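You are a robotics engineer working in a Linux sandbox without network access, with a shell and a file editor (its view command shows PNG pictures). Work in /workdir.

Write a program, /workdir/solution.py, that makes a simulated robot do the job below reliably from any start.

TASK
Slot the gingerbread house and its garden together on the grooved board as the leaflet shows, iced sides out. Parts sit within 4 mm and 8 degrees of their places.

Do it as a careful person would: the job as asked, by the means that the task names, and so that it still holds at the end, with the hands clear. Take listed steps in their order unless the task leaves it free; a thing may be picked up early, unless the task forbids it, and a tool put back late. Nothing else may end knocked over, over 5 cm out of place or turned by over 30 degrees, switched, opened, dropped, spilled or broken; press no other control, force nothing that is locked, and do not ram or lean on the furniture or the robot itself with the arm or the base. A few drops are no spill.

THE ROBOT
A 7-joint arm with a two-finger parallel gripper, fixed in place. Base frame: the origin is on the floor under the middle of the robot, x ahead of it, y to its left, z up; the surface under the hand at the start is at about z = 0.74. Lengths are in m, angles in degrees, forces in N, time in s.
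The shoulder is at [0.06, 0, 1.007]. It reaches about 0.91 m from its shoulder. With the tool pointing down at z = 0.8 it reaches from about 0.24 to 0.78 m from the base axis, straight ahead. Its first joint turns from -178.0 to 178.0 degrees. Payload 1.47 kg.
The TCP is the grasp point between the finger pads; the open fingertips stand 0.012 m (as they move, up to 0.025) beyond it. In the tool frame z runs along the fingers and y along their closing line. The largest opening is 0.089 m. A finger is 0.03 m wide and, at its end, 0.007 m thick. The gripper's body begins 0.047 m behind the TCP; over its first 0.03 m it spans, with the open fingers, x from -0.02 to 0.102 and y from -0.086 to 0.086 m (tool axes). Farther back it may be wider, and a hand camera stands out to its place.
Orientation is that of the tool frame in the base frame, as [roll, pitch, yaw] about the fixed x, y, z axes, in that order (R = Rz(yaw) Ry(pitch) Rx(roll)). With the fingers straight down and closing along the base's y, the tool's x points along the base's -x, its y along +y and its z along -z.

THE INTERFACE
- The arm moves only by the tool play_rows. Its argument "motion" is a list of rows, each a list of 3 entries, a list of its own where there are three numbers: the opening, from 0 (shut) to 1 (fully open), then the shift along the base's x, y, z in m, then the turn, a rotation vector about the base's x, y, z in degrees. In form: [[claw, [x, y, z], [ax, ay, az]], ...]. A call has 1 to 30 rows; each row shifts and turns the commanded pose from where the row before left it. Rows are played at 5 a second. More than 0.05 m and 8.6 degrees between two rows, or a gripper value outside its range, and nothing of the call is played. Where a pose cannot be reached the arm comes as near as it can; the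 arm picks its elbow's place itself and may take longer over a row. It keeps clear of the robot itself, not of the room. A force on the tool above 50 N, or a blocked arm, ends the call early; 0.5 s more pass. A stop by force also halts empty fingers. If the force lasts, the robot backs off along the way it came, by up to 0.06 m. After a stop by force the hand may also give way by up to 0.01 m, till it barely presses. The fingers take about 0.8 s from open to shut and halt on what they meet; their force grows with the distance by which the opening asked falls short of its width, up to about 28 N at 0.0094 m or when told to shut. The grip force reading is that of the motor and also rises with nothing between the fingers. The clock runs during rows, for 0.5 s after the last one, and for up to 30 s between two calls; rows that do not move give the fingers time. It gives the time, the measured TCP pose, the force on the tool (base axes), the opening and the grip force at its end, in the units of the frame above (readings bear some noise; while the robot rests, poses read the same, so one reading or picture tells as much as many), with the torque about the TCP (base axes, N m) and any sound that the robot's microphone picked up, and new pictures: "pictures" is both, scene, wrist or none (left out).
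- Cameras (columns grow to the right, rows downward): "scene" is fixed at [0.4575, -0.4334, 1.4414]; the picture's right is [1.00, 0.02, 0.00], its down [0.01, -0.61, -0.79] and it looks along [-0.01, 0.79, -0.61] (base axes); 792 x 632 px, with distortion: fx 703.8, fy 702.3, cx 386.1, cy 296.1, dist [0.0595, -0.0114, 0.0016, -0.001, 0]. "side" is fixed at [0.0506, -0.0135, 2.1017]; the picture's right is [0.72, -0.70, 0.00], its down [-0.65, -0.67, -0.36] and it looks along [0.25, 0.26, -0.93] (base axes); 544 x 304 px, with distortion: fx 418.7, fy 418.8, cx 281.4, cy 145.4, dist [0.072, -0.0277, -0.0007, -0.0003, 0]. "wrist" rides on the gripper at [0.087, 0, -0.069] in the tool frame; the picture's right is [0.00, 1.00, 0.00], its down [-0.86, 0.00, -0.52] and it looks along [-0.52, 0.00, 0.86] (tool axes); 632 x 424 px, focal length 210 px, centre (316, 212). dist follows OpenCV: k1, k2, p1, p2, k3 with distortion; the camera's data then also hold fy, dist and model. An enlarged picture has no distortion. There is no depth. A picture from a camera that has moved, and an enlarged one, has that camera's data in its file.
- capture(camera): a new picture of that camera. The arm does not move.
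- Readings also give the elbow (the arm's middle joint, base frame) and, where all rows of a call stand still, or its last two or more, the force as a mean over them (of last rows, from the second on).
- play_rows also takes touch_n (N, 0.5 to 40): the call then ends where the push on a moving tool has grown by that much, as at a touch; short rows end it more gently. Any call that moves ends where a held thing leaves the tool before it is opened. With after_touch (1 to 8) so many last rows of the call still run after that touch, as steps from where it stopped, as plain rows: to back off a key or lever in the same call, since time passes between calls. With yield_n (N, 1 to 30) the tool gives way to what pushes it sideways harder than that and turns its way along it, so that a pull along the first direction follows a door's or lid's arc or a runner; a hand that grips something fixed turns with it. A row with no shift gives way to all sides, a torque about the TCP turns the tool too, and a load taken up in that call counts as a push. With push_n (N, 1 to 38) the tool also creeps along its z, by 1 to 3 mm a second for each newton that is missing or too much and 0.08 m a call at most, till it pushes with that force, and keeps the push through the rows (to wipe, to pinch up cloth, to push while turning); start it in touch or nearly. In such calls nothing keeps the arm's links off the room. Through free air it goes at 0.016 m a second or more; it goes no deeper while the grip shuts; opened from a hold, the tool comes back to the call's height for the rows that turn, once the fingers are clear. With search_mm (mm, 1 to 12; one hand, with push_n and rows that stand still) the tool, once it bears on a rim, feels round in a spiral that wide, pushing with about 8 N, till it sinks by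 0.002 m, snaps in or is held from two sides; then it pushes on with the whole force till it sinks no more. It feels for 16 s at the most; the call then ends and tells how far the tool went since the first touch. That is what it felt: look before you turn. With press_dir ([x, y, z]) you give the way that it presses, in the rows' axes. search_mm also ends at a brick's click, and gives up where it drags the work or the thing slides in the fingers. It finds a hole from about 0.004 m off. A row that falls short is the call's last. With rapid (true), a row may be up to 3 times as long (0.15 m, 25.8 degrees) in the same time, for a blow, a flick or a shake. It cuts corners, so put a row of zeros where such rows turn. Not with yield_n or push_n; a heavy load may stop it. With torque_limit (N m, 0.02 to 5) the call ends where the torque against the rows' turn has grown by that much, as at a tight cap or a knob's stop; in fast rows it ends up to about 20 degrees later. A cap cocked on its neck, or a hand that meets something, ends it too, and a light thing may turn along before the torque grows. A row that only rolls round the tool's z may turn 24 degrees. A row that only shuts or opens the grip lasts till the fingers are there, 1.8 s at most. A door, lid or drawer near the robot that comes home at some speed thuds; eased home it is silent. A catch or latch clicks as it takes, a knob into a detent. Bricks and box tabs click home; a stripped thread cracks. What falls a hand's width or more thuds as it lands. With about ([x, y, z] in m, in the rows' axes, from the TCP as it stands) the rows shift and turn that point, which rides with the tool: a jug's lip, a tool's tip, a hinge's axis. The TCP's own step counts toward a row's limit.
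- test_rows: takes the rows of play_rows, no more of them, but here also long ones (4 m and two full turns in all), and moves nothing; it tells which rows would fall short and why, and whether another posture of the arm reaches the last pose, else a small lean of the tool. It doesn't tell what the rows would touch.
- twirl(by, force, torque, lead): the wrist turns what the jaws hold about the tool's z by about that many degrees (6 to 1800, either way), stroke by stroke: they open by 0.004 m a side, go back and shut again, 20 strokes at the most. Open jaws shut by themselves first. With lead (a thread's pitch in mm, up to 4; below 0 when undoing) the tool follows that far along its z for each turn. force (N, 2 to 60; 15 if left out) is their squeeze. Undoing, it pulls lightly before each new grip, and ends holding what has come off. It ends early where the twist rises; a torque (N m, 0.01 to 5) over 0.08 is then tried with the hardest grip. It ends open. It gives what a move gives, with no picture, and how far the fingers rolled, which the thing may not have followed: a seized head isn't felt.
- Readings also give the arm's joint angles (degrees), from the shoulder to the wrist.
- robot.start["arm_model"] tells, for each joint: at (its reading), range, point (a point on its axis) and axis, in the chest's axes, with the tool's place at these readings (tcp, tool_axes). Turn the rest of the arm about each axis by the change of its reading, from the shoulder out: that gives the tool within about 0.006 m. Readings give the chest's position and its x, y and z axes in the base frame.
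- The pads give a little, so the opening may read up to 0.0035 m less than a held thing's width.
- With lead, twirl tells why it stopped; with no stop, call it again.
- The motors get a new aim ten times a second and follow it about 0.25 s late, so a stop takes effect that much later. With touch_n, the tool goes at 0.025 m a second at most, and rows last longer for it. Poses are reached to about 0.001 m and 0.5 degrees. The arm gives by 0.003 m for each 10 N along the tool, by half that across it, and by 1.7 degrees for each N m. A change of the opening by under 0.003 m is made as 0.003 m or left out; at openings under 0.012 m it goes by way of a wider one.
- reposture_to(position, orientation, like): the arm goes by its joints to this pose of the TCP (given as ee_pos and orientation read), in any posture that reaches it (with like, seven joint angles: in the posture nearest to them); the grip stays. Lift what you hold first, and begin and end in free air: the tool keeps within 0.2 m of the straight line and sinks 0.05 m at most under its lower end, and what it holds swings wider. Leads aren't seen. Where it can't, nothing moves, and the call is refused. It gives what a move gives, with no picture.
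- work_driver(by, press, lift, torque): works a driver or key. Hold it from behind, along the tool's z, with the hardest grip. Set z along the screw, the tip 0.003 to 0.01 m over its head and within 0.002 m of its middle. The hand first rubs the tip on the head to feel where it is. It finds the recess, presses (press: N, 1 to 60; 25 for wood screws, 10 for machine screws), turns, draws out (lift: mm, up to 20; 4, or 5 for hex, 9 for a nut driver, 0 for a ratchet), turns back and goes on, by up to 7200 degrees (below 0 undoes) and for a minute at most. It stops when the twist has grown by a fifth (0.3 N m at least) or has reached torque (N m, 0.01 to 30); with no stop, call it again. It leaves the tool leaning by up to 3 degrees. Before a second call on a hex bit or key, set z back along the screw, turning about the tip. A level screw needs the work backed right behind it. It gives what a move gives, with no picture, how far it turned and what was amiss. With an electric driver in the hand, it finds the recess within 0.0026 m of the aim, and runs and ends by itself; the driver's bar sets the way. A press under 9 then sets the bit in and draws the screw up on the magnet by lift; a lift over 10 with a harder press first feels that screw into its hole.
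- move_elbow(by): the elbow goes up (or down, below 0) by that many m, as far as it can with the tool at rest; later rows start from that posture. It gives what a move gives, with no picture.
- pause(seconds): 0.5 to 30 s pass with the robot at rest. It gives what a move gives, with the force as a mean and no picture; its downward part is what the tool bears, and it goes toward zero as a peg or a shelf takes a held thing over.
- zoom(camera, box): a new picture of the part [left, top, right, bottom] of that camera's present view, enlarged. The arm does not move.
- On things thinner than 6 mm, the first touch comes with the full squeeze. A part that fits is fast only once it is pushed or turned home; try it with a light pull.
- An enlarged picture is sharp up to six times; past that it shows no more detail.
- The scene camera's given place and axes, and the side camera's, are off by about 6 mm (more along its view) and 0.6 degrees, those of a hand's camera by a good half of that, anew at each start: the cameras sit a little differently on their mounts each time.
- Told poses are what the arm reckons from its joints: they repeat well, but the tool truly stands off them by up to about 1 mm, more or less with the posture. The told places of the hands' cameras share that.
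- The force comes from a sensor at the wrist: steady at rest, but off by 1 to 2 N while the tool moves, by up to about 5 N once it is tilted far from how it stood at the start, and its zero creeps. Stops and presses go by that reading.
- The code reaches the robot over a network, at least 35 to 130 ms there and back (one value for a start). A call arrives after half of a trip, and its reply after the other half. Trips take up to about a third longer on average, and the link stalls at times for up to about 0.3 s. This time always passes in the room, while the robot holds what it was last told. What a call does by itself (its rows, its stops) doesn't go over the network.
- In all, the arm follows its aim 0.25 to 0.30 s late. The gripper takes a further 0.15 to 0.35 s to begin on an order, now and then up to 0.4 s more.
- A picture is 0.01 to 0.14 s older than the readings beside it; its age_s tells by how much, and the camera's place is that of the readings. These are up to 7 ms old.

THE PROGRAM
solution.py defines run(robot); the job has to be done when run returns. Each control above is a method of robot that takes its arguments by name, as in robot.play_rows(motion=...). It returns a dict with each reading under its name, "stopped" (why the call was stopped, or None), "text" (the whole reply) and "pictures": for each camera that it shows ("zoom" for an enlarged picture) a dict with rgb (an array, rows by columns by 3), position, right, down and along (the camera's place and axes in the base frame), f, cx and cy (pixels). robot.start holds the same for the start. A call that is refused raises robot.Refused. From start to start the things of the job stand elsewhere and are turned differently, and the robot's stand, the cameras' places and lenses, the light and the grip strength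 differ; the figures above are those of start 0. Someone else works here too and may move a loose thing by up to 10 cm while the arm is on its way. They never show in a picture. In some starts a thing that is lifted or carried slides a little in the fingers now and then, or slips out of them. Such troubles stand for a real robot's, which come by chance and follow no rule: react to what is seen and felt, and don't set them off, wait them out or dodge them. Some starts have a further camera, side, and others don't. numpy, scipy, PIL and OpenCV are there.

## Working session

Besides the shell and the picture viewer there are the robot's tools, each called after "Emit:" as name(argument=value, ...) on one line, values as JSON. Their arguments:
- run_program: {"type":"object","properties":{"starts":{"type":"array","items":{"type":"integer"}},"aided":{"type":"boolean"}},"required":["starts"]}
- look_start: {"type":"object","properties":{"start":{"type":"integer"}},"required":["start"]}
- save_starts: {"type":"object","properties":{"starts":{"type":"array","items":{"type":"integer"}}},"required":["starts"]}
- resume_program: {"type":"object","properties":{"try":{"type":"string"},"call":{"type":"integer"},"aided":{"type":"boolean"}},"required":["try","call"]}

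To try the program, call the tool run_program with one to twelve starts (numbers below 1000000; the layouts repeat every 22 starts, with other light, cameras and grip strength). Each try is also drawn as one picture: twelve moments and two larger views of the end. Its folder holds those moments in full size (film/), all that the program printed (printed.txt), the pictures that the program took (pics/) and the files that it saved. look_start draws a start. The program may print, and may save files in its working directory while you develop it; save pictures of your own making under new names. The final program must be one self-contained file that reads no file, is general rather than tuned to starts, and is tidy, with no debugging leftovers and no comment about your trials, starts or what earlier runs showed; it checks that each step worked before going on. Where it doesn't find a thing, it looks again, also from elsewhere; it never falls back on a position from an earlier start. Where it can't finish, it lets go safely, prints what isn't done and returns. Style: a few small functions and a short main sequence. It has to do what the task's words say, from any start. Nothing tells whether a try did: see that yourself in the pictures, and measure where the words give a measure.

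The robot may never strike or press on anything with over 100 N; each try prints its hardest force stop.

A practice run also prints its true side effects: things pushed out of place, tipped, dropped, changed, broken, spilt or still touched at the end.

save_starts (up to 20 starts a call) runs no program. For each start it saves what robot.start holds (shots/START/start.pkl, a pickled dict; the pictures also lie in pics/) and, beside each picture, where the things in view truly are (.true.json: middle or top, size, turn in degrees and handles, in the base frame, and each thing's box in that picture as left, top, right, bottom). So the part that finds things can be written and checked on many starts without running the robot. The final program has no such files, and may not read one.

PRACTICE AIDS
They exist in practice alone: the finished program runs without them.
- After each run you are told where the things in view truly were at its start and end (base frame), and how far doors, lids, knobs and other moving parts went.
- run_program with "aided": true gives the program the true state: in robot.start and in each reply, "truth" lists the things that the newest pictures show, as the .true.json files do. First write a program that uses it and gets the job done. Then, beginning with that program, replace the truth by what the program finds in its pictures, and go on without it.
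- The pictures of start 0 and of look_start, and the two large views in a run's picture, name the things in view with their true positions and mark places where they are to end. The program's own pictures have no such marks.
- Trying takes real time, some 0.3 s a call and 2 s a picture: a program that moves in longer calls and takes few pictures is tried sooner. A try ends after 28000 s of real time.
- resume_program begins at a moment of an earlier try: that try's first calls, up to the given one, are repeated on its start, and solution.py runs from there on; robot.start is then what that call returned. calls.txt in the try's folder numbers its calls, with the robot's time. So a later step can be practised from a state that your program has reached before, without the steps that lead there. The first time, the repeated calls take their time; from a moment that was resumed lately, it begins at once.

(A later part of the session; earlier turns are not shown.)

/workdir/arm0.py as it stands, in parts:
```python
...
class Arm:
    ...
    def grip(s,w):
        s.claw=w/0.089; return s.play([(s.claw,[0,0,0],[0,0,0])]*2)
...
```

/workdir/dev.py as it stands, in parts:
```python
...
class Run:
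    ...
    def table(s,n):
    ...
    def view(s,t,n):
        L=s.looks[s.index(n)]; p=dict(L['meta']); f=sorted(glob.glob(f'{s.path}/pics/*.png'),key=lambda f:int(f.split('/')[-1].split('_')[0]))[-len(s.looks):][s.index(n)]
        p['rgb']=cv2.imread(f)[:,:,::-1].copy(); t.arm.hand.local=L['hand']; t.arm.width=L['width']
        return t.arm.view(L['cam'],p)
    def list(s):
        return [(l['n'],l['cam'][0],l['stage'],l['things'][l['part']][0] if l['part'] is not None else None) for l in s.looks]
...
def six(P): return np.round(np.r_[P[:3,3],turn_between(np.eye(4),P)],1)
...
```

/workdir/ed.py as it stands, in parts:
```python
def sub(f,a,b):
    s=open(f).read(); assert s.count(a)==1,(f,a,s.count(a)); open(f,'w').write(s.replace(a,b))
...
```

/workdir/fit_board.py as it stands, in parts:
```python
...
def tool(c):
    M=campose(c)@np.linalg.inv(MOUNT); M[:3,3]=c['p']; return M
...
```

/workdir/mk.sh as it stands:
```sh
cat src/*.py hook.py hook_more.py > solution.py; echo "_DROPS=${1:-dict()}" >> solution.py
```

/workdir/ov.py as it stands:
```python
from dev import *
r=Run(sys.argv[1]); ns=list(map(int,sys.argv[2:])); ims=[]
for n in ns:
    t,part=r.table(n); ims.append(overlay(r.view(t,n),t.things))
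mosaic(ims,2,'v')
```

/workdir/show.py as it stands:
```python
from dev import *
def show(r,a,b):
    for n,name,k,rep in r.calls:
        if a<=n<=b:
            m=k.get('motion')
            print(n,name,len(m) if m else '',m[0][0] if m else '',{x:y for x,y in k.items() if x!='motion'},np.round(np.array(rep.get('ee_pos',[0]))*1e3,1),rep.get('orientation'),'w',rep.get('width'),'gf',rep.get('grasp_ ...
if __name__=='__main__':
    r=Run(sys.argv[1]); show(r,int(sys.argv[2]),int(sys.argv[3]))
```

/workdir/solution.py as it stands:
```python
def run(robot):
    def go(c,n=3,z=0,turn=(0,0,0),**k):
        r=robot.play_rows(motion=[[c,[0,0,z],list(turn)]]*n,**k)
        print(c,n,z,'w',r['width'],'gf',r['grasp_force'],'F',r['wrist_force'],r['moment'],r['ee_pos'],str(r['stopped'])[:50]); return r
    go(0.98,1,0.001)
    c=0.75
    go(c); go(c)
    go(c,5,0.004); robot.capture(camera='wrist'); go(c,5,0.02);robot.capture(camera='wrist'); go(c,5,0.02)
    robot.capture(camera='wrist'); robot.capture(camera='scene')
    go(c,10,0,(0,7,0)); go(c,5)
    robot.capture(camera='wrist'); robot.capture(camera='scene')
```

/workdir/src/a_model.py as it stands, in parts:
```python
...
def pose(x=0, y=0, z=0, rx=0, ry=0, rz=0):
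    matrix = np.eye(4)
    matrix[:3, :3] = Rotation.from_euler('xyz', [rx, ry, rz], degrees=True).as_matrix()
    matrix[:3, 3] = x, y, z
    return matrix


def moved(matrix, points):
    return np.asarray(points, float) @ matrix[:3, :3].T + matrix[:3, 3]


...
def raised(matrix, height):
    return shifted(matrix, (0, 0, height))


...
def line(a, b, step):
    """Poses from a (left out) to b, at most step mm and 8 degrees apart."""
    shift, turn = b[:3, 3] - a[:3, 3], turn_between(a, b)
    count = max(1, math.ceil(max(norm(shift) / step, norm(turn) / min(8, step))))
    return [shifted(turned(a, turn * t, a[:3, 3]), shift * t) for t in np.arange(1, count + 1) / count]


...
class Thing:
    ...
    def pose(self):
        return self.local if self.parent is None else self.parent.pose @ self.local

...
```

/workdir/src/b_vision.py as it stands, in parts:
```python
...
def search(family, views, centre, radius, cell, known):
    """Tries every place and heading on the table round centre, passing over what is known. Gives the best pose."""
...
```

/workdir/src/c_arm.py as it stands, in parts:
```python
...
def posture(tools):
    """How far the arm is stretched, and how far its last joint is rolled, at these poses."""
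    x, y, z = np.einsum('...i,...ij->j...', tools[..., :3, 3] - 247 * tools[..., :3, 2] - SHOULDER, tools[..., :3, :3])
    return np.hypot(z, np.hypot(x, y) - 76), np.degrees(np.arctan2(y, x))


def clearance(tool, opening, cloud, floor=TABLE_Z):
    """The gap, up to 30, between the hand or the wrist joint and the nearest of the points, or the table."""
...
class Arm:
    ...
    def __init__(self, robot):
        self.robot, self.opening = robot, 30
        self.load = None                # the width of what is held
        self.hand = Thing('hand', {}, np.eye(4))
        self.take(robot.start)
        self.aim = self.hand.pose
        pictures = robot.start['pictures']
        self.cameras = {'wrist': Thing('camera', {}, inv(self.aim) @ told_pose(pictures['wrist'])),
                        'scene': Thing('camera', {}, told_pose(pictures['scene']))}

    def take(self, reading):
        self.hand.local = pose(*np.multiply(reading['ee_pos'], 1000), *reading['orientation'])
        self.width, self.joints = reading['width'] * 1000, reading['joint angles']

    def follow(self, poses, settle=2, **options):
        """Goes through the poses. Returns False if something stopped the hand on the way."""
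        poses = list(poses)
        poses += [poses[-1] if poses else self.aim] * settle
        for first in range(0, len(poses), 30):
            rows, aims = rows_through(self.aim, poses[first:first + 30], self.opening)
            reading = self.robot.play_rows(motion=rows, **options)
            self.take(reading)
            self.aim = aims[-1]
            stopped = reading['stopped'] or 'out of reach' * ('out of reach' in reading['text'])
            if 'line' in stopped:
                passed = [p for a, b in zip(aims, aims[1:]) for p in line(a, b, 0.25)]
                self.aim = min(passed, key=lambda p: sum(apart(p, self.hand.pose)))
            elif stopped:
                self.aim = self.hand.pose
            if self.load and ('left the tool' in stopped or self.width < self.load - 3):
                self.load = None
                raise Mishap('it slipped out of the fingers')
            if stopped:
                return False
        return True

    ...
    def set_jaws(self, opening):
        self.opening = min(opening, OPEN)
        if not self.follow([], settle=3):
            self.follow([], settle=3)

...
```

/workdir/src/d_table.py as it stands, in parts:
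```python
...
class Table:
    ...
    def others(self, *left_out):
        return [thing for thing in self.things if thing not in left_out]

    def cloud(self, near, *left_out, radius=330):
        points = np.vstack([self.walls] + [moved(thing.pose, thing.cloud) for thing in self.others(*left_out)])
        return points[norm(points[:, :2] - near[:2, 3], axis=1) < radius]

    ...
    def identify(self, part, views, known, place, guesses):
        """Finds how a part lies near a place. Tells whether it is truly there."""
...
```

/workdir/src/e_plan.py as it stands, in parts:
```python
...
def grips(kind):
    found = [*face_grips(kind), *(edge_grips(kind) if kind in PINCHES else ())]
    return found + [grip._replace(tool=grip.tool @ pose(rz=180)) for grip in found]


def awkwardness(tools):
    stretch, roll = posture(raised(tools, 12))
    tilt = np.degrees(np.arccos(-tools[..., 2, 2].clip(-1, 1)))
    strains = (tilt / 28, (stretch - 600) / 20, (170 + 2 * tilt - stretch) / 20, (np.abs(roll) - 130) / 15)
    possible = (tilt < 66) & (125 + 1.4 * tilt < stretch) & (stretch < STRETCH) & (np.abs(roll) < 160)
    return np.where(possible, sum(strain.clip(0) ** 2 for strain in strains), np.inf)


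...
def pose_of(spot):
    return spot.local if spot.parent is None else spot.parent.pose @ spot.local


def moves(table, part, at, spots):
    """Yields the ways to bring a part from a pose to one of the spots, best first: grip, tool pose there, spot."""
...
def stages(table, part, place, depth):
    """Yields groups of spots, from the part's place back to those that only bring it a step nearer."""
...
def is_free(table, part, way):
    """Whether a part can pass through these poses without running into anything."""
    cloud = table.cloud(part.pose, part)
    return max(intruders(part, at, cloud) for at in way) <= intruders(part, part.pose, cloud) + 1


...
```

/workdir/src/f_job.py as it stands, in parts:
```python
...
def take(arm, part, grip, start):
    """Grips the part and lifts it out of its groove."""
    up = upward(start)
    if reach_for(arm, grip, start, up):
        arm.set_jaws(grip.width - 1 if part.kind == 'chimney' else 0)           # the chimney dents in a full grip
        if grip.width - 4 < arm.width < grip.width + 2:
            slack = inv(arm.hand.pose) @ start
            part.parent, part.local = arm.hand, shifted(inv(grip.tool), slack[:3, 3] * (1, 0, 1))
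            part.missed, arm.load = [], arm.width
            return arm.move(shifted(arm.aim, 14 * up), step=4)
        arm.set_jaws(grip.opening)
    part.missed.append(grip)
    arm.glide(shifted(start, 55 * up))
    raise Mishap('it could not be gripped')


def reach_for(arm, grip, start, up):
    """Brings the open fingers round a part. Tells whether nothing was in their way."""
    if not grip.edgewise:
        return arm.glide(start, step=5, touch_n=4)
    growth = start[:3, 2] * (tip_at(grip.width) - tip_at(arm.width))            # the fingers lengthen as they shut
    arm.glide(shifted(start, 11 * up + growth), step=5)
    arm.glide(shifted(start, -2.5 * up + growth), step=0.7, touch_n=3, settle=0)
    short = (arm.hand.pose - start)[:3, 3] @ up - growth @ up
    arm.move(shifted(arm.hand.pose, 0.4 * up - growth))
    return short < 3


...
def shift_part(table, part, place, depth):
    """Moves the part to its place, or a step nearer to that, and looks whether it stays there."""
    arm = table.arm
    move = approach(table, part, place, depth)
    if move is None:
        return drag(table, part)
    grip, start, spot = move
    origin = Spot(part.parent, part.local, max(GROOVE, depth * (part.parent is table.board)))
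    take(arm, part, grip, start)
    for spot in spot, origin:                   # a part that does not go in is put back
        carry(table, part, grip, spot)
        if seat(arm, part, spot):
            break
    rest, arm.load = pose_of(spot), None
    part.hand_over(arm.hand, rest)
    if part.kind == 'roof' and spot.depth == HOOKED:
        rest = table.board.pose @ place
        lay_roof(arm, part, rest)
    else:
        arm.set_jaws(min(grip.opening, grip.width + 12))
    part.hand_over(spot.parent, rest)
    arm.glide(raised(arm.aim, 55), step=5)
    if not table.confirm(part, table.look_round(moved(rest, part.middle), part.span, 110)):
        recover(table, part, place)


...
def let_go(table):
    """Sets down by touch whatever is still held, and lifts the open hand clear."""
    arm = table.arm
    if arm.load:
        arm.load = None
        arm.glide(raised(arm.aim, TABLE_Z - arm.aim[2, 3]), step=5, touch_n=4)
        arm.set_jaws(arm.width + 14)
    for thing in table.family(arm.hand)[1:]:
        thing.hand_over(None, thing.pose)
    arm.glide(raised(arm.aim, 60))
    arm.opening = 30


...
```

View /workdir/pics/v.png

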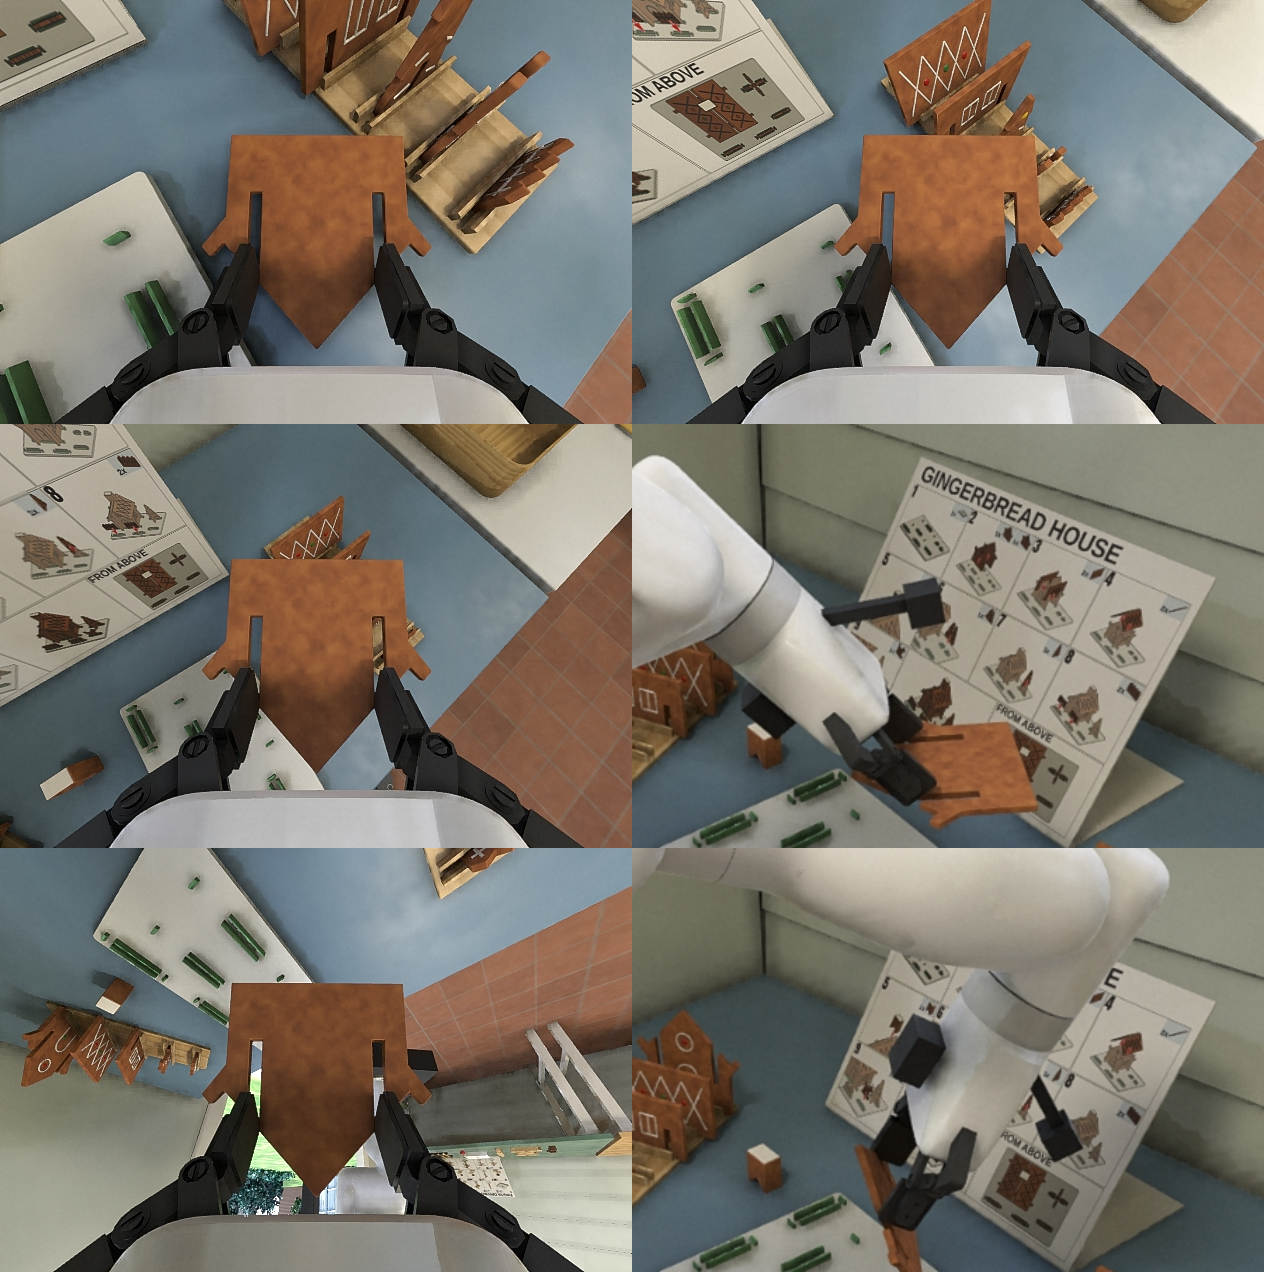

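```bash
cd /workdir && cat ed.py && python3 - <<'E'
from ed import *
sub(C,"""        self.load = None                # the width of what is held
""","""        self.load = False               # whether it carries something
""")
sub(C,"""        self.width, self.joints = reading['width'] * 1000, reading['joint angles']
""","""        self.width, self.joints = reading['width'] * 1000, reading['joint angles']
        self.gripping = self.width > 3 and reading['grasp_force'] > 2
""")
sub(C,"""            if self.load and ('left the tool' in stopped or self.width < self.load - 3):
                self.load = None
""","""            if self.load and not self.gripping:
                self.load = False
""")
sub(F,"""        arm.set_jaws(grip.width - 1 if part.kind == 'chimney' else 0)           # the chimney dents in a full grip
        if grip.width - 4 < arm.width < grip.width + 2:
""","""        arm.set_jaws(max(0, grip.width - (4 if part.kind == 'chimney' else 9)))    # no harder, since gingerbread dents
        if arm.gripping and arm.width < grip.width + 2:
""")
sub(F,"part.missed, arm.load = [], arm.width","part.missed, arm.load = [], True")
sub(F,"rest, arm.load = pose_of(spot), None","rest, arm.load = pose_of(spot), False")
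sub(F,"""        arm.load = None
        arm.glide""","""        arm.load = False
        arm.glide""")
sub(F,"0.4 * up - growth","0.8 * up - growth")
E
grep -n "left the tool" -B2 -A3 runs/018_start9/dev.log | tail -12; python3 show.py 018_start9 185 188 | cut -c1-220; grep -n "load" src/*.py hook*.py
```

```text
def sub(f,a,b):
    s=open(f).read(); assert s.count(a)==1,(f,a,s.count(a)); open(f,'w').write(s.replace(a,b))
def between(f,a,b,new):
    s=open(f).read(); i=s.index(a); j=s.index(b,i) if b else len(s); open(f,'w').write(s[:i]+new+s[j:])
A,B,C,D,E,F=['src/'+x for x in ('a_model.py','b_vision.py','c_arm.py','d_table.py','e_plan.py','f_job.py')]
52-  measure n=159 chimney 0.89 true-est [-0.1 0.0 0.3] yaw 0 tilt 0
53:   ! 161 stopped in row 3: the held thing left the tool; the commanded pose is now the measured one [] t 348.9
54-  held n=163 w 35.3/36.0
55-  measure n=166 board 0.90 true-est [0.3 0.5 -0.2] yaw 0 tilt 0
56-  no touch n=169 [-0.2 -0.4 -2.3 -0.2 0.0 0.2]
--
61-  measure n=182 short tree 0.75 true-est [0.3 -0.3 0.0] yaw 0 tilt 0
62-  held n=185 w 6.5/7.0
63:   ! 186 stopped in row 17: the held thing left the tool; the commanded pose is now the measured on [] t 404.8
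64-  measure n=195 short tree 0.09 true-est [-1.6 -13.8 -43.3] yaw -4 tilt 0
65-  measure n=195 short tree 0.39 true-est [1.7 13.6 -0.8] yaw 176 tilt 0
66-  identify n=203 True [369 -125 782] [369 -125 749] normal [0.36 0.93 0.01] true-est [0.8 -0.5 1.1] yaw 0 tilt 0
185 play_rows 6 0.0 {} [ 433.9 -356.1  814.4] [-179.3, -9.9, -84.3] w 0.0065 gf 23.1 F [0.4, 0.0, -1.2] None [-1.4, 22.7, -40.9, 124.7, 15.9, 31.1, 32.1]
186 play_rows 17 0.0 {} [ 355.8 -107.8  845.6] [-179.9, -9.9, -16.7] w 0.0 gf 17.2 F [0.1, 0.1, -0.6] stopped in row 17: the held thing left the tool; t [11.7, -29.8, -37.9, 165.0, -31.3, 33.0, 18.4]
187 play_rows 8 0.0 {} [ 355.8 -107.5  905.7] [-179.9, -9.9, -16.8] w 0.0 gf 17.2 F [0.4, 0.3, -1.2] None [11.1, -40.0, -32.4, 160.1, -27.5, 48.1, 17.4]
188 play_rows 12 0.34 {} [ 389.9   14.6 1015.6] [180.0, -5.8, 2.6] w 0.0301 gf 0.1 F [0.0, -0.2, -0.5] None [27.3, -36.5, -19.7, 140.7, -13.3, 68.8, 12.3]
src/c_arm.py:101:        self.load = False               # whether it carries something
src/c_arm.py:129:            if self.load and not self.gripping:
src/c_arm.py:130:                self.load = False
src/f_job.py:36:            part.missed, arm.load = [], True
src/f_job.py:151:    rest, arm.load = pose_of(spot), False
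src/f_job.py:177:    if arm.load:
src/f_job.py:178:        arm.load = False
hook_more.py:33:        arm.through(way[:i],settle=0); w=arm.opening; arm.load=None; arm.opening=arm.width+10
```

```bash
cd /workdir && sh mk.sh '{0:.45,2:.45,4:.4,6:.4,7:.4,8:.4,9:.4,11:.4}' && python3 t_survey.py 0
```

```text
0 boar  0.7  -0.2 wind  0.2  -0.2 door  0.6  -0.4 leaf  3.4  -0.1 chim  1.1   0.1 [1209.  686.] 45.0 2346 7.5s
```

Emit:
run_program(starts=[0], aided=true)

```text
start 0: the program ran to its end; ended at 984 s after 477 calls; force stops 0; side effects: none; picture: runs/029_start0/film.png
truly, at the start (base frame, m): grooved board middle [0.391, 0.315, 0.749], turned -143.0 degrees; gingerbread fence middle [0.159, 0.476, 0.767], turned -26.0 degrees; gingerbread dog middle [0.185, 0.526, 0.778], turned -26.0 degrees; gingerbread wall middle [0.209, 0.577, 0.787], turned -26.0 degrees; gingerbread roof middle [0.234, 0.628, 0.79], turned -26.0 degrees; gingerbread door gable middle [0.259, 0.678, 0.815], turned -26.0 degrees; gingerbread fence middle [0.578, 0.054, 0.767], turned -45.0 degrees; gingerbread short tree middle [0.616, 0.091, 0.781], turned -45.0 degrees; gingerbread tall tree middle [0.654, 0.128, 0.797], turned -45.0 degrees; gingerbread wall middle [0.692, 0.165, 0.787], turned -45.0 degrees; gingerbread roof middle [0.73, 0.202, 0.79], turned -45.0 degrees; gingerbread window gable middle [0.767, 0.24, 0.815], turned -45.0 degrees; gingerbread chimney middle [0.364, 0.514, 0.762], turned -51.0 degrees; cooling rack middle [0.673, 0.147, 0.75], turned -45.0 degrees
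truly, at the end (base frame, m): grooved board middle [0.391, 0.315, 0.749], turned -143.0 degrees; gingerbread fence middle [0.16, 0.477, 0.767], turned -26.0 degrees; gingerbread dog middle [0.185, 0.527, 0.778], turned -26.0 degrees; gingerbread wall middle [0.476, 0.347, 0.789], turned 127.0 degrees; gingerbread roof middle [0.47, 0.342, 0.855], turned 127.0 degrees; gingerbread door gable middle [0.417, 0.356, 0.817], turned -143.0 degrees; gingerbread fence middle [0.579, 0.054, 0.767], turned -46.0 degrees; gingerbread short tree middle [0.339, 0.222, 0.783], turned -143.0 degrees; gingerbread tall tree middle [0.402, 0.103, 0.76], turned -146.0 degrees; gingerbread wall middle [0.409, 0.296, 0.789], turned -53.0 degrees; gingerbread roof middle [0.415, 0.303, 0.855], turned -53.0 degrees; gingerbread window gable middle [0.468, 0.288, 0.817], turned 37.0 degrees; gingerbread chimney middle [0.456, 0.304, 0.901], turned 37.0 degrees
Looking for the window gable: let fall.
Looking for the wall: let fall.
Looking for the roof: let fall.
Looking for the chimney: let fall.
Looking for the short tree: let fall.
Looking for the tall tree: let fall.
Stopped: there is no way to get at the tall tree. Not in place: tall tree, fence, fence, dog.
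```

```bash
cd /workdir; cat > lg.py <<'E'
"""short digest of a run's dev.log: only the parts where something was unusual"""
import sys,re,glob
for d in sorted(sum([glob.glob('/workdir/runs/%s*'%a) for a in sys.argv[1:]],[])):
    blocks=open(d+'/dev.log').read().split('== ')[1:]; print(d.split('/')[-1],len(blocks),'parts'); offs=[]
    for b in blocks:
        L=[l for l in b.splitlines() if not ('left the tool' in l and 'row 3' in l and b.startswith('chimney'))]; b='\n'.join(L)
        low=[float(m) for m in re.findall(r'measure n=\d+ [a-z ]+ (0\.\d+)',b)]
        plain=b.count('plan ')==1 and b.count('touch')==1 and 'place True' in b and 'identify' not in b and '!' not in b and min(low,default=0)>0.62
        if plain: offs.append('%.0f(%.2f)'%(max(map(abs,map(float,re.search(r'place True \[(\S+) (\S+) (\S+)',b).groups()))),low[-1]))
        else:
            b=b.replace('true-est ','').replace('measure ','m ').replace(' n=',' #').replace('\n  ',' | ').replace('.0 ',' ').replace('identify','\n  id').replace('| plan','\n  plan')
            b=re.sub(r'(m #\d+) [a-z ]+? (0\.\d+)',r'\1 \2',b)
            print('==',b[:3000])
    print('   plain offsets',*offs)
E
python3 lg.py 029
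```

```text
029_start0 9 parts
== window gable #16 
  plan F30 > board 30 depth 12 | m #20 0.89 [-0 0 -0.5] yaw 0 tilt 0 | held #23 w 6.1/7 |  ! 25 None ['heard: thud'] t 64 | LET FALL at [571 271 967] | 
  id #43 window gable True 0.84 [436 422 770] [477 438 761] normal [-0.01 -0.02 -1.00] [-0.1 0.2 -0.0] yaw -0 tilt 90 | review #43 5 | 
  id #59 roof True 0.91 [735 208 790] [729 203 749] normal [0.70 0.69 -0.15] [0.5 -0.6 -0.7] yaw 0 tilt 10 
  plan E44 > board 45 depth 12 | m #62 0.90 [0.1 0.1 -0.2] yaw -1 tilt 90 | reach #65 True [-1.1 0.2 1.3] | held #67 w 71.7/75.6 | m #71 0.96 [-0.8 -0.7 -0.7] yaw 0 tilt 1 | touch #74 [-0.1 0.7 0.6 0.2 0.2 0.0] | m #85 0.90 [-0.6 -0 0.7] yaw 0 tilt 0 | in place True [-0.1 -0.8 -1.4 0.1 0.2 -0.1]
== wall #107 
  plan F0 > board 0 depth 100 | m #112 0.92 [1 -0.1 -0.0] yaw 0 tilt 0 | held #115 w 6.1/7 |  ! 117 None ['heard: thud'] t 242.6 | LET FALL at [336 467 985] | 
  id #135 wall True 0.79 [264 389 854] [285 413 804] normal [-0.75 0.66 0.01] [1.1 -0.6 -0.1] yaw 6 tilt 90 | review #135 5 
  plan F40 > board 50 depth 100 | m #139 0.85 [1.1 -0.4 0.0] yaw 5 tilt 90 | held #142 w 6.1/7 | m #145 0.70 [1 -0.4 0.3] yaw 0 tilt 0 | touch #149 [0.2 0.1 23.6 0.1 0.7 0.0] | pressed [0.4 -0.9 22.2 -0.1 1.3 0.2] | m #160 0.86 [-0.6 -0.5 2.6] yaw 0 tilt 0 | in place True [-1.4 0.9 -2.7 1 0.3 0.2]
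== roof #183 
  plan F0 > board 14 depth 10 | m #186 0.93 [0.9 0.5 -0.5] yaw 0 tilt 0 | held #189 w 5.8/7 |  ! 191 None ['heard: thud'] t 403.4 | LET FALL at [344 505 982] | 
  id #209 roof True 0.93 [369 578 746] [319 609 747] normal [-0.04 -0.00 -1.00] [-0.4 -1.7 0.6] yaw 180 tilt 88 | review #209 4 | 
  id #225 chimney True 0.83 [364 512 762] [364 512 740] normal [-0.80 -0.60 -0.01] [-0.3 0.4 0.3] yaw -180 tilt 0 
  plan E2 > None 0 depth 0 | m #228 0.74 [-1.1 -1.5 0.5] yaw -180 tilt 88 | reach #231 True [0.2 0.5 -0.2] | held #233 w 80.3/85 | no touch #240 [0.3 3 -0.4 -0 0.3 -0.0] | m #250 0.87 [0.1 -0.7 0.5] yaw -180 tilt 90 | in place False [478.9 218.6 58 -24.5 119.2 -49.2] 
  plan E35 > rack 50 depth 12 | m #253 0.95 [0.8 -0.7 0.2] yaw -180 tilt 90 | reach #256 True [-1.5 -0.2 -1.4] | held #258 w 80.3/85 | m #261 0.91 [4.9 -1.6 -1.0] yaw -179 tilt 90 | no touch #264 [-3.4 -0.2 -0.3 -0.2 -0.1 0.2] | m #274 0.18 [-0.9 13 -0.7] yaw -180 tilt 90 | 
  id #290 roof True 0.72 [223 594 746] [255 575 817] normal [0.42 0.87 -0.25] [-0.6 -0.2 0.1] yaw -180 tilt 90 | review #290 3 | in place False [351.3 64.7 9 -76.4 25.3 -88.6] 
  plan F52 > board 42 depth 10 | m #295 0.75 [-0.6 -0.5 0.1] yaw -180 tilt 90 | held #298 w 5.8/7 | m #301 0.94 [-0.7 0.3 0.3] yaw -180 tilt 14 | no touch #304 [0.1 0.2 1.5 0.1 -0.1 -0.0] | m #316 0.84 [-0.4 0.1 0.2] yaw -0 tilt 45 | in place True [-0.4 1.2 -0.6 1.3 -0.1 0.5]
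== chimney #339 
  plan F0 > board 0 depth 10 | m #342 0.88 [-0.2 -0.1 0.1] yaw -180 tilt 0 | held #345 w 34.6/36 |  ! 347 None ['heard: thud'] t 725.9 | LET FALL at [401 428 951] | 
  id #365 chimney True 0.94 [269 506 770] [253 522 752] normal [0.01 0.03 -1.00] [0.1 0.1 0.3] yaw -180 tilt 90 | review #365 8 | 
  id #381 roof True 0.82 [415 303 854] [392 286 824] normal [0.57 0.43 -0.70] [0 -0.9 0.2] yaw 0 tilt 45 
  plan F41 > board 50 depth 10 | m #384 0.86 [0.2 0 0.1] yaw -180 tilt 90 | held #387 w 34.9/36 | m #389 0.94 [-0.4 0.2 -0.7] yaw 179 tilt 1 | touch #392 [-0.4 0 -1.4 0.2 -0 -0.0] | m #402 0.83 [-0.2 -0.7 -0.2] yaw -180 tilt 0 | in place True [-0.3 -0.9 -2 1.5 -0.5 -0.1]
== short tree #402 
  plan F20 > board 20 depth 12 | m #405 0.70 [0.5 -0.7 0.0] yaw -0 tilt 0 | held #408 w 5.1/7 | LET FALL at [411 185 849] | 
  id #428 short tree True 0.58 [439 162 758] [443 163 739] normal [0.15 0.99 -0.02] [0.2 -0.2 1.0] yaw 1 tilt 0 | review #428 8 
  plan F10 > board 10 depth 12 | m #432 0.81 [0.1 -0.2 0.9] yaw 1 tilt 0 | held #435 w 5.1/7 | m #437 0.95 [-1 0 0.6] yaw 0 tilt 0 | touch #440 [-0.9 0.1 -0.9 0.1 0.1 -0.0] | m #450 0.88 [-0.5 -0.2 1.8] yaw -0 tilt 0 | in place True [0.1 -0.7 -1.9 0.3 0.1 0.3]
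== tall tree #450 
  plan F0 > board 0 depth 67 | m #453 0.64 [0.2 0.1 -0.0] yaw -0 tilt 0 | held #456 w 5.8/7 |  ! 458 None ['heard: thud'] t 949.5 | LET FALL at [470 179 952] | 
  id #476 tall tree True 0.82 [412 109 758] [441 129 773] normal [0.57 -0.82 -0.02] [-0.7 0.1 -0.2] yaw 175 tilt 107 | review #476 9 | no plan
   plain offsets 2(0.86) 2(0.82) 3(0.85)
```

View /workdir/runs/029_start0/film.png

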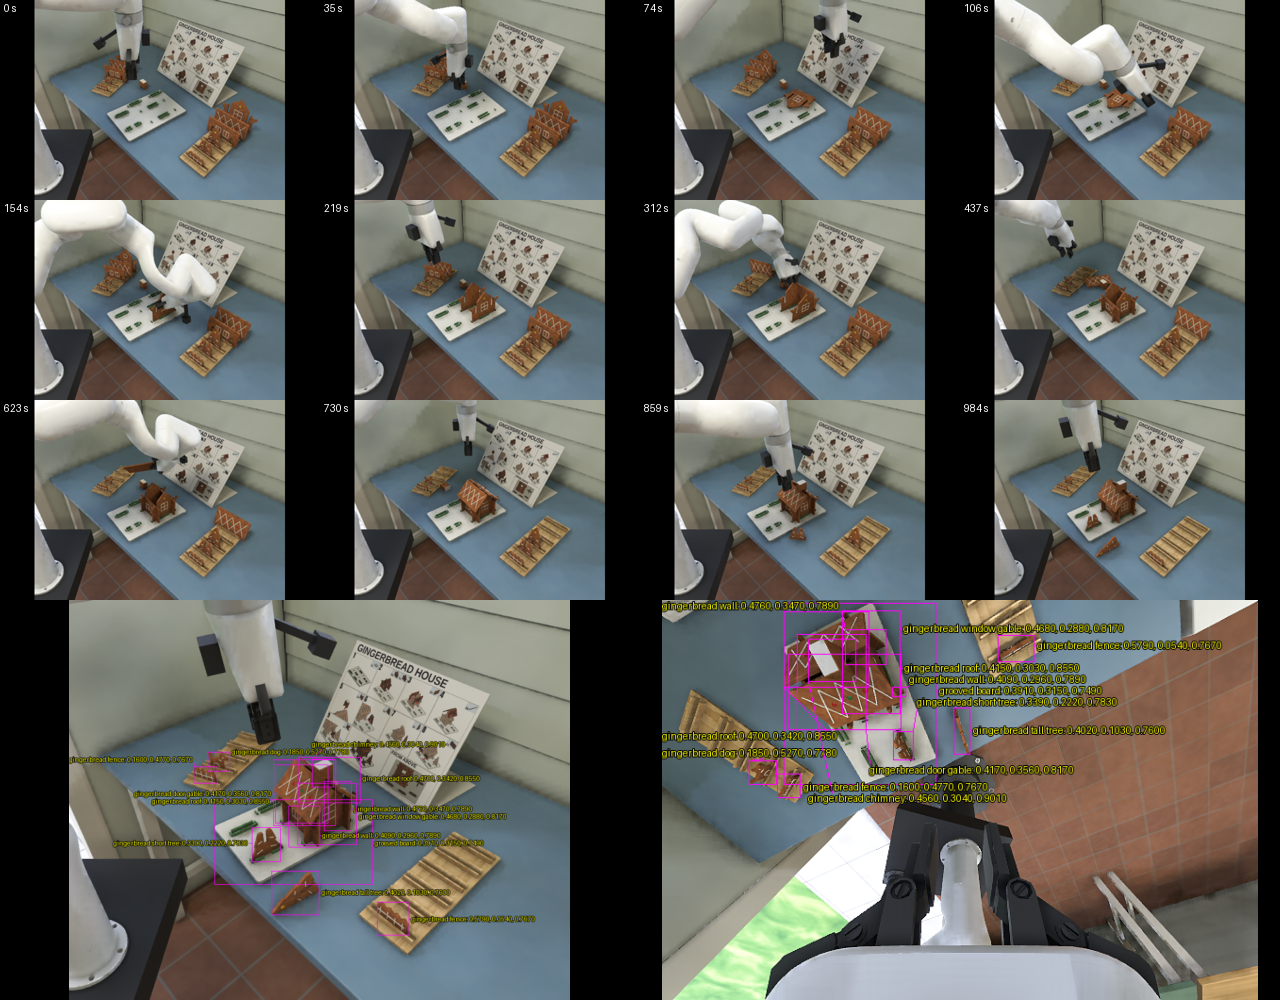

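```bash
cd /workdir && cat t_plan.py; cat > t_v.py <<'E'
from dev import *
r=Run('029_start0'); t,part=r.table(476); views=[r.view(t,n) for n in (470,472,474,476)]
known=[x for x in t.others(part) if not x.grooves]
t.identify(part,views,known,np.array([412,109,758.]),[])
print(six(part.pose),part.pose[:3,:3].round(2))
place,depth=STEPS[8][1:]
print('free',is_free(t,part,line(part.pose,raised(part.pose,150),4)))
for spots in stages(t,part,place,depth):
    ms=list(itertools.islice(moves(t,part,part.pose,spots),5)); print(len(spots),len(ms))
tools=part.pose@np.array([g.tool for g in grips(part.kind)]); aw=awkwardness(tools); here=np.vstack([t.cloud(part.pose,part),moved(part.pose,part.cloud)])
seen={}
for g,T,a in zip(grips(part.kind),tools,aw):
    if not g.edgewise and a<np.inf:
        k=round(math.degrees(math.acos(-g.tool[2,2].clip(-1,1)))); c=clearance(raised(T,2),g.opening,here)
        if c>seen.get(k,(-99,))[0]: seen[k]=(round(c,1),round(a,1),round(g.cost,1),np.round(posture(T)))
for k in sorted(seen): print(k,seen[k])
E
python3 t_v.py
```

```text
from dev import *
def table_at(s,k):
    """the table of start s with the first k steps done; gives table, part, step"""
    things,corners,walls=pickle.load(open(f'/tmp/table{s}.pkl','rb'))
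    arm,V,tr=survey_data(s); arm.can_go=lambda *a:True
    t=Table(arm); t.corners,t.walls=corners,walls
    t.things=[t.board]+make_rack(*RACKS[0])+make_rack(*RACKS[1])+[make_leaflet(),make_part('chimney',pose())]
    for x,(n,l) in zip(t.things,things): assert n==x.name; x.local=l
    spare=sorted(t.things,key=lambda x:to_polar(x.pose)[1])
    for i,(name,place,depth) in enumerate(STEPS):
        part=next(x for x in spare if x.name==name); spare.remove(part)
        if i==k: return t,part,STEPS[i]
        part.parent,part.local=t.board,place
def tilt(T): return round(math.degrees(math.acos(-T[2,2].clip(-1,1))))
def chain(t,part,step):
    out=[]
    for _ in range(6):
        m=plan(t,part,*step[1:])
        if m is None:
            try: st,end=plan_drag(t,part)
            except Trouble: return out+['FAIL']
            out.append('drag%d/%d'%(tilt(st),norm((end-part.pose)[:2,3]))); part.hand_over(None,end); continue
        grip,start,spot=m
        P=pose_of(spot); final=spot.parent is t.board and norm((spot.local-step[1])[:3,3])<12 and (part.kind=='roof' and spot.depth==10 or any(apart(spot.local,step[1]@a)[1]<4.5 for a in alike(part)))
        kind='home' if final else 'bed' if spot.parent is None else spot.parent.name[0]+('up' if abs(P[2,2])>.9 else 'side')
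        out.append('%s%d>%s%d'%('E' if grip.edgewise else 'F',tilt(start),kind,tilt(P@grip.tool)))
        if final: return out
        part.hand_over(spot.parent,P@(pose() if spot.parent is None else pose()))
        if spot.parent is not None:
            z=P[:3,1]; ax=np.cross(z,(0,0,1)); part.hand_over(spot.parent,turned(P,ax/norm(ax)*-math.degrees(math.asin(z[2])),moved(P,part.middle)*(1,1,0)+(0,0,755)))
    return out+['LOOP']
if __name__=='__main__':
  if sys.argv[1]=='plain':
    for s in map(int,sys.argv[2:]):
        t0=time.time(); print(s,*[chain(*table_at(s,k))[0].replace('home','') for k in range(12)],'%.0fs'%(time.time()-t0),flush=True)
  else:
    rng=np.random.default_rng(int(sys.argv[1]))
    for i in range(int(sys.argv[2])):
        s=rng.integers(11); k=i%12; t,part,step=table_at(s,k); t0=time.time()
        a=part.pose[:2,3]; b=(t.board.pose@step[1])[:2,3]
        tree=cKDTree(t.cloud(t.board.pose,part,radius=900))
        for _ in range(200):
            xy=a+(b-a)*rng.random()+rng.normal(size=2)*50
            L=pose(rx=rng.choice((90,-90)),rz=rng.uniform(0,360))@pose(*-part.middle)
            for z in (740,750,759,760):
                P=shifted(L,(*xy,z-moved(L,part.cloud)[:,2].min())); w=moved(P,part.cloud)
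                c=t.cloud(P,part,radius=120); c=c[c[:,2]>z+.5]
                if not len(c) or cKDTree(c[:,:2]).query(w[:,:2])[0].min()>5: break
            else: continue
            break
        part.hand_over(None,P)
        print(s,part.name,z,*chain(t,part,step),'%.0fs'%(time.time()-t0),flush=True)
[440.7 129.4 773.6 124.7  39.9 -93.2] [[ 0.23  0.57 -0.79]
 [ 0.18 -0.82 -0.54]
 [-0.96 -0.02 -0.29]]
free True
2 0
32 0
240 0
60 (np.float64(10.0), np.float64(14.2), np.float64(8.0), array([ 202., -133.]))
70 (np.float64(10.0), np.float64(10.3), np.float64(22.0), array([ 193., -148.]))
80 (np.float64(10.0), np.float64(3.9), np.float64(14.8), array([ 233., -155.]))
90 (np.float64(10.0), np.float64(4.3), np.float64(25.0), array([ 253., -159.]))
100 (np.float64(10.0), np.float64(4.0), np.float64(17.9), array([ 251., -160.]))
110 (np.float64(10.0), np.float64(0.0), np.float64(17.7), array([344.,  16.]))
120 (np.float64(10.0), np.float64(0.2), np.float64(13.0), array([387.,  15.]))
130 (np.float64(10.0), np.float64(0.7), np.float64(14.4), array([430.,  14.]))
140 (np.float64(10.0), np.float64(1.4), np.float64(21.4), array([474.,  14.]))
150 (np.float64(10.0), np.float64(2.4), np.float64(32.6), array([517.,  15.]))
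160 (np.float64(10.0), np.float64(3.6), np.float64(19.7), array([548.,  16.]))
170 (np.float64(-2.1), np.float64(5.1), np.float64(22.0), array([577.,  18.]))
```

```bash
cd /workdir && python3 show.py 029_start0 145 153 | cut -c1-230; cat > t_v.py <<'E'
from dev import *
r=Run('029_start0'); t,part=r.table(145)
for n,name,k,rep in r.calls:
    if n in (149,150):
        T=pose(*np.array(rep['ee_pos'])*1e3,*rep['orientation']); print(rep['moment'],rep['elbow'] if 'elbow' in rep else '')
        for x in t.others(part):
            c=clearance(T,6,moved(x.pose,x.cloud))
            if c<25: print(x.name,round(c,1))
print(six(part.local))
E
python3 t_v.py; python3 ov.py 029_start0 139 145
```

```text
145 capture   {'camera': 'wrist'} [0.] None w None gf None F None None None
146 play_rows 2 0.0 {} [430.3 409.3 930.8] [179.7, -50.0, -52.9] w 0.0061 gf 27.5 F [-0.7, -0.4, 0.6] None [56.7, 35.6, 12.3, 82.2, -47.8, 95.0, 131.7]
147 play_rows 1 0.0 {'touch_n': 4} [430.2 409.3 931. ] [179.8, -49.9, -52.9] w 0.0061 gf 26.6 F [-0.6, -0.5, 0.7] None [56.7, 35.6, 12.3, 82.2, -47.8, 95.0, 131.7]
148 play_rows 30 0.0 {'touch_n': 4} [429.7 408.7 871.7] [179.7, -50.0, -52.9] w 0.0061 gf 27.3 F [-0.5, -0.4, 0.8] None [56.7, 39.8, 11.6, 84.9, -48.4, 89.8, 136.1]
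149 play_rows 30 0.0 {'touch_n': 4} [429.4 409.6 828.6] [179.8, -50.7, -52.9] w 0.0058 gf 27.5 F [-1.0, 0.1, 1.8] stopped in row 24: the force on the tool changed b [57.4, 44.2, 10.7, 84.8, -49.4, 87.1, 139.1]
150 play_rows 12 0.0 {'push_n': 6, 'press_dir': [0, 0, -1], 'yield_n': 1.5} [429.3 410.4 826.4] [-179.8, -51.3, -53.0] w 0.0058 gf 27.1 F [-2.3, 0.4, 5.5] None [57.9, 44.8, 10.4, 84.5, -49.7, 87.3, 139.6]
151 play_rows 3 0.21 {} [429.  410.7 826.4] [-179.9, -51.5, -53.0] w 0.0189 gf 0.0 F [-0.9, -0.2, 1.5] None [58.0, 44.8, 10.4, 84.5, -49.8, 87.4, 139.6]
152 play_rows 13 0.21 {} [429.9 409.  879.6] [-179.5, -51.1, -53.3] w 0.0189 gf 0.1 F [-0.9, -0.4, 1.0] None [57.9, 39.3, 10.6, 84.7, -48.7, 90.5, 136.0]
153 play_rows 28 0.21 {} [329.  337.8 973.6] [-180.0, -17.6, 51.7] w 0.0189 gf 0.1 F [-0.4, -0.4, 0.7] None [47.1, -19.3, 4.1, 141.2, 2.2, 40.5, -1.9]
[0.13, 0.03, 0.06] [0.1822, 0.2079, 1.1811]
door gable 4.4
[0.02, -0.06, 0.01] [0.181, 0.2109, 1.1791]
door gable 4.7
[  5.6   0.   93.4  -0.  130.   -0. ]
```

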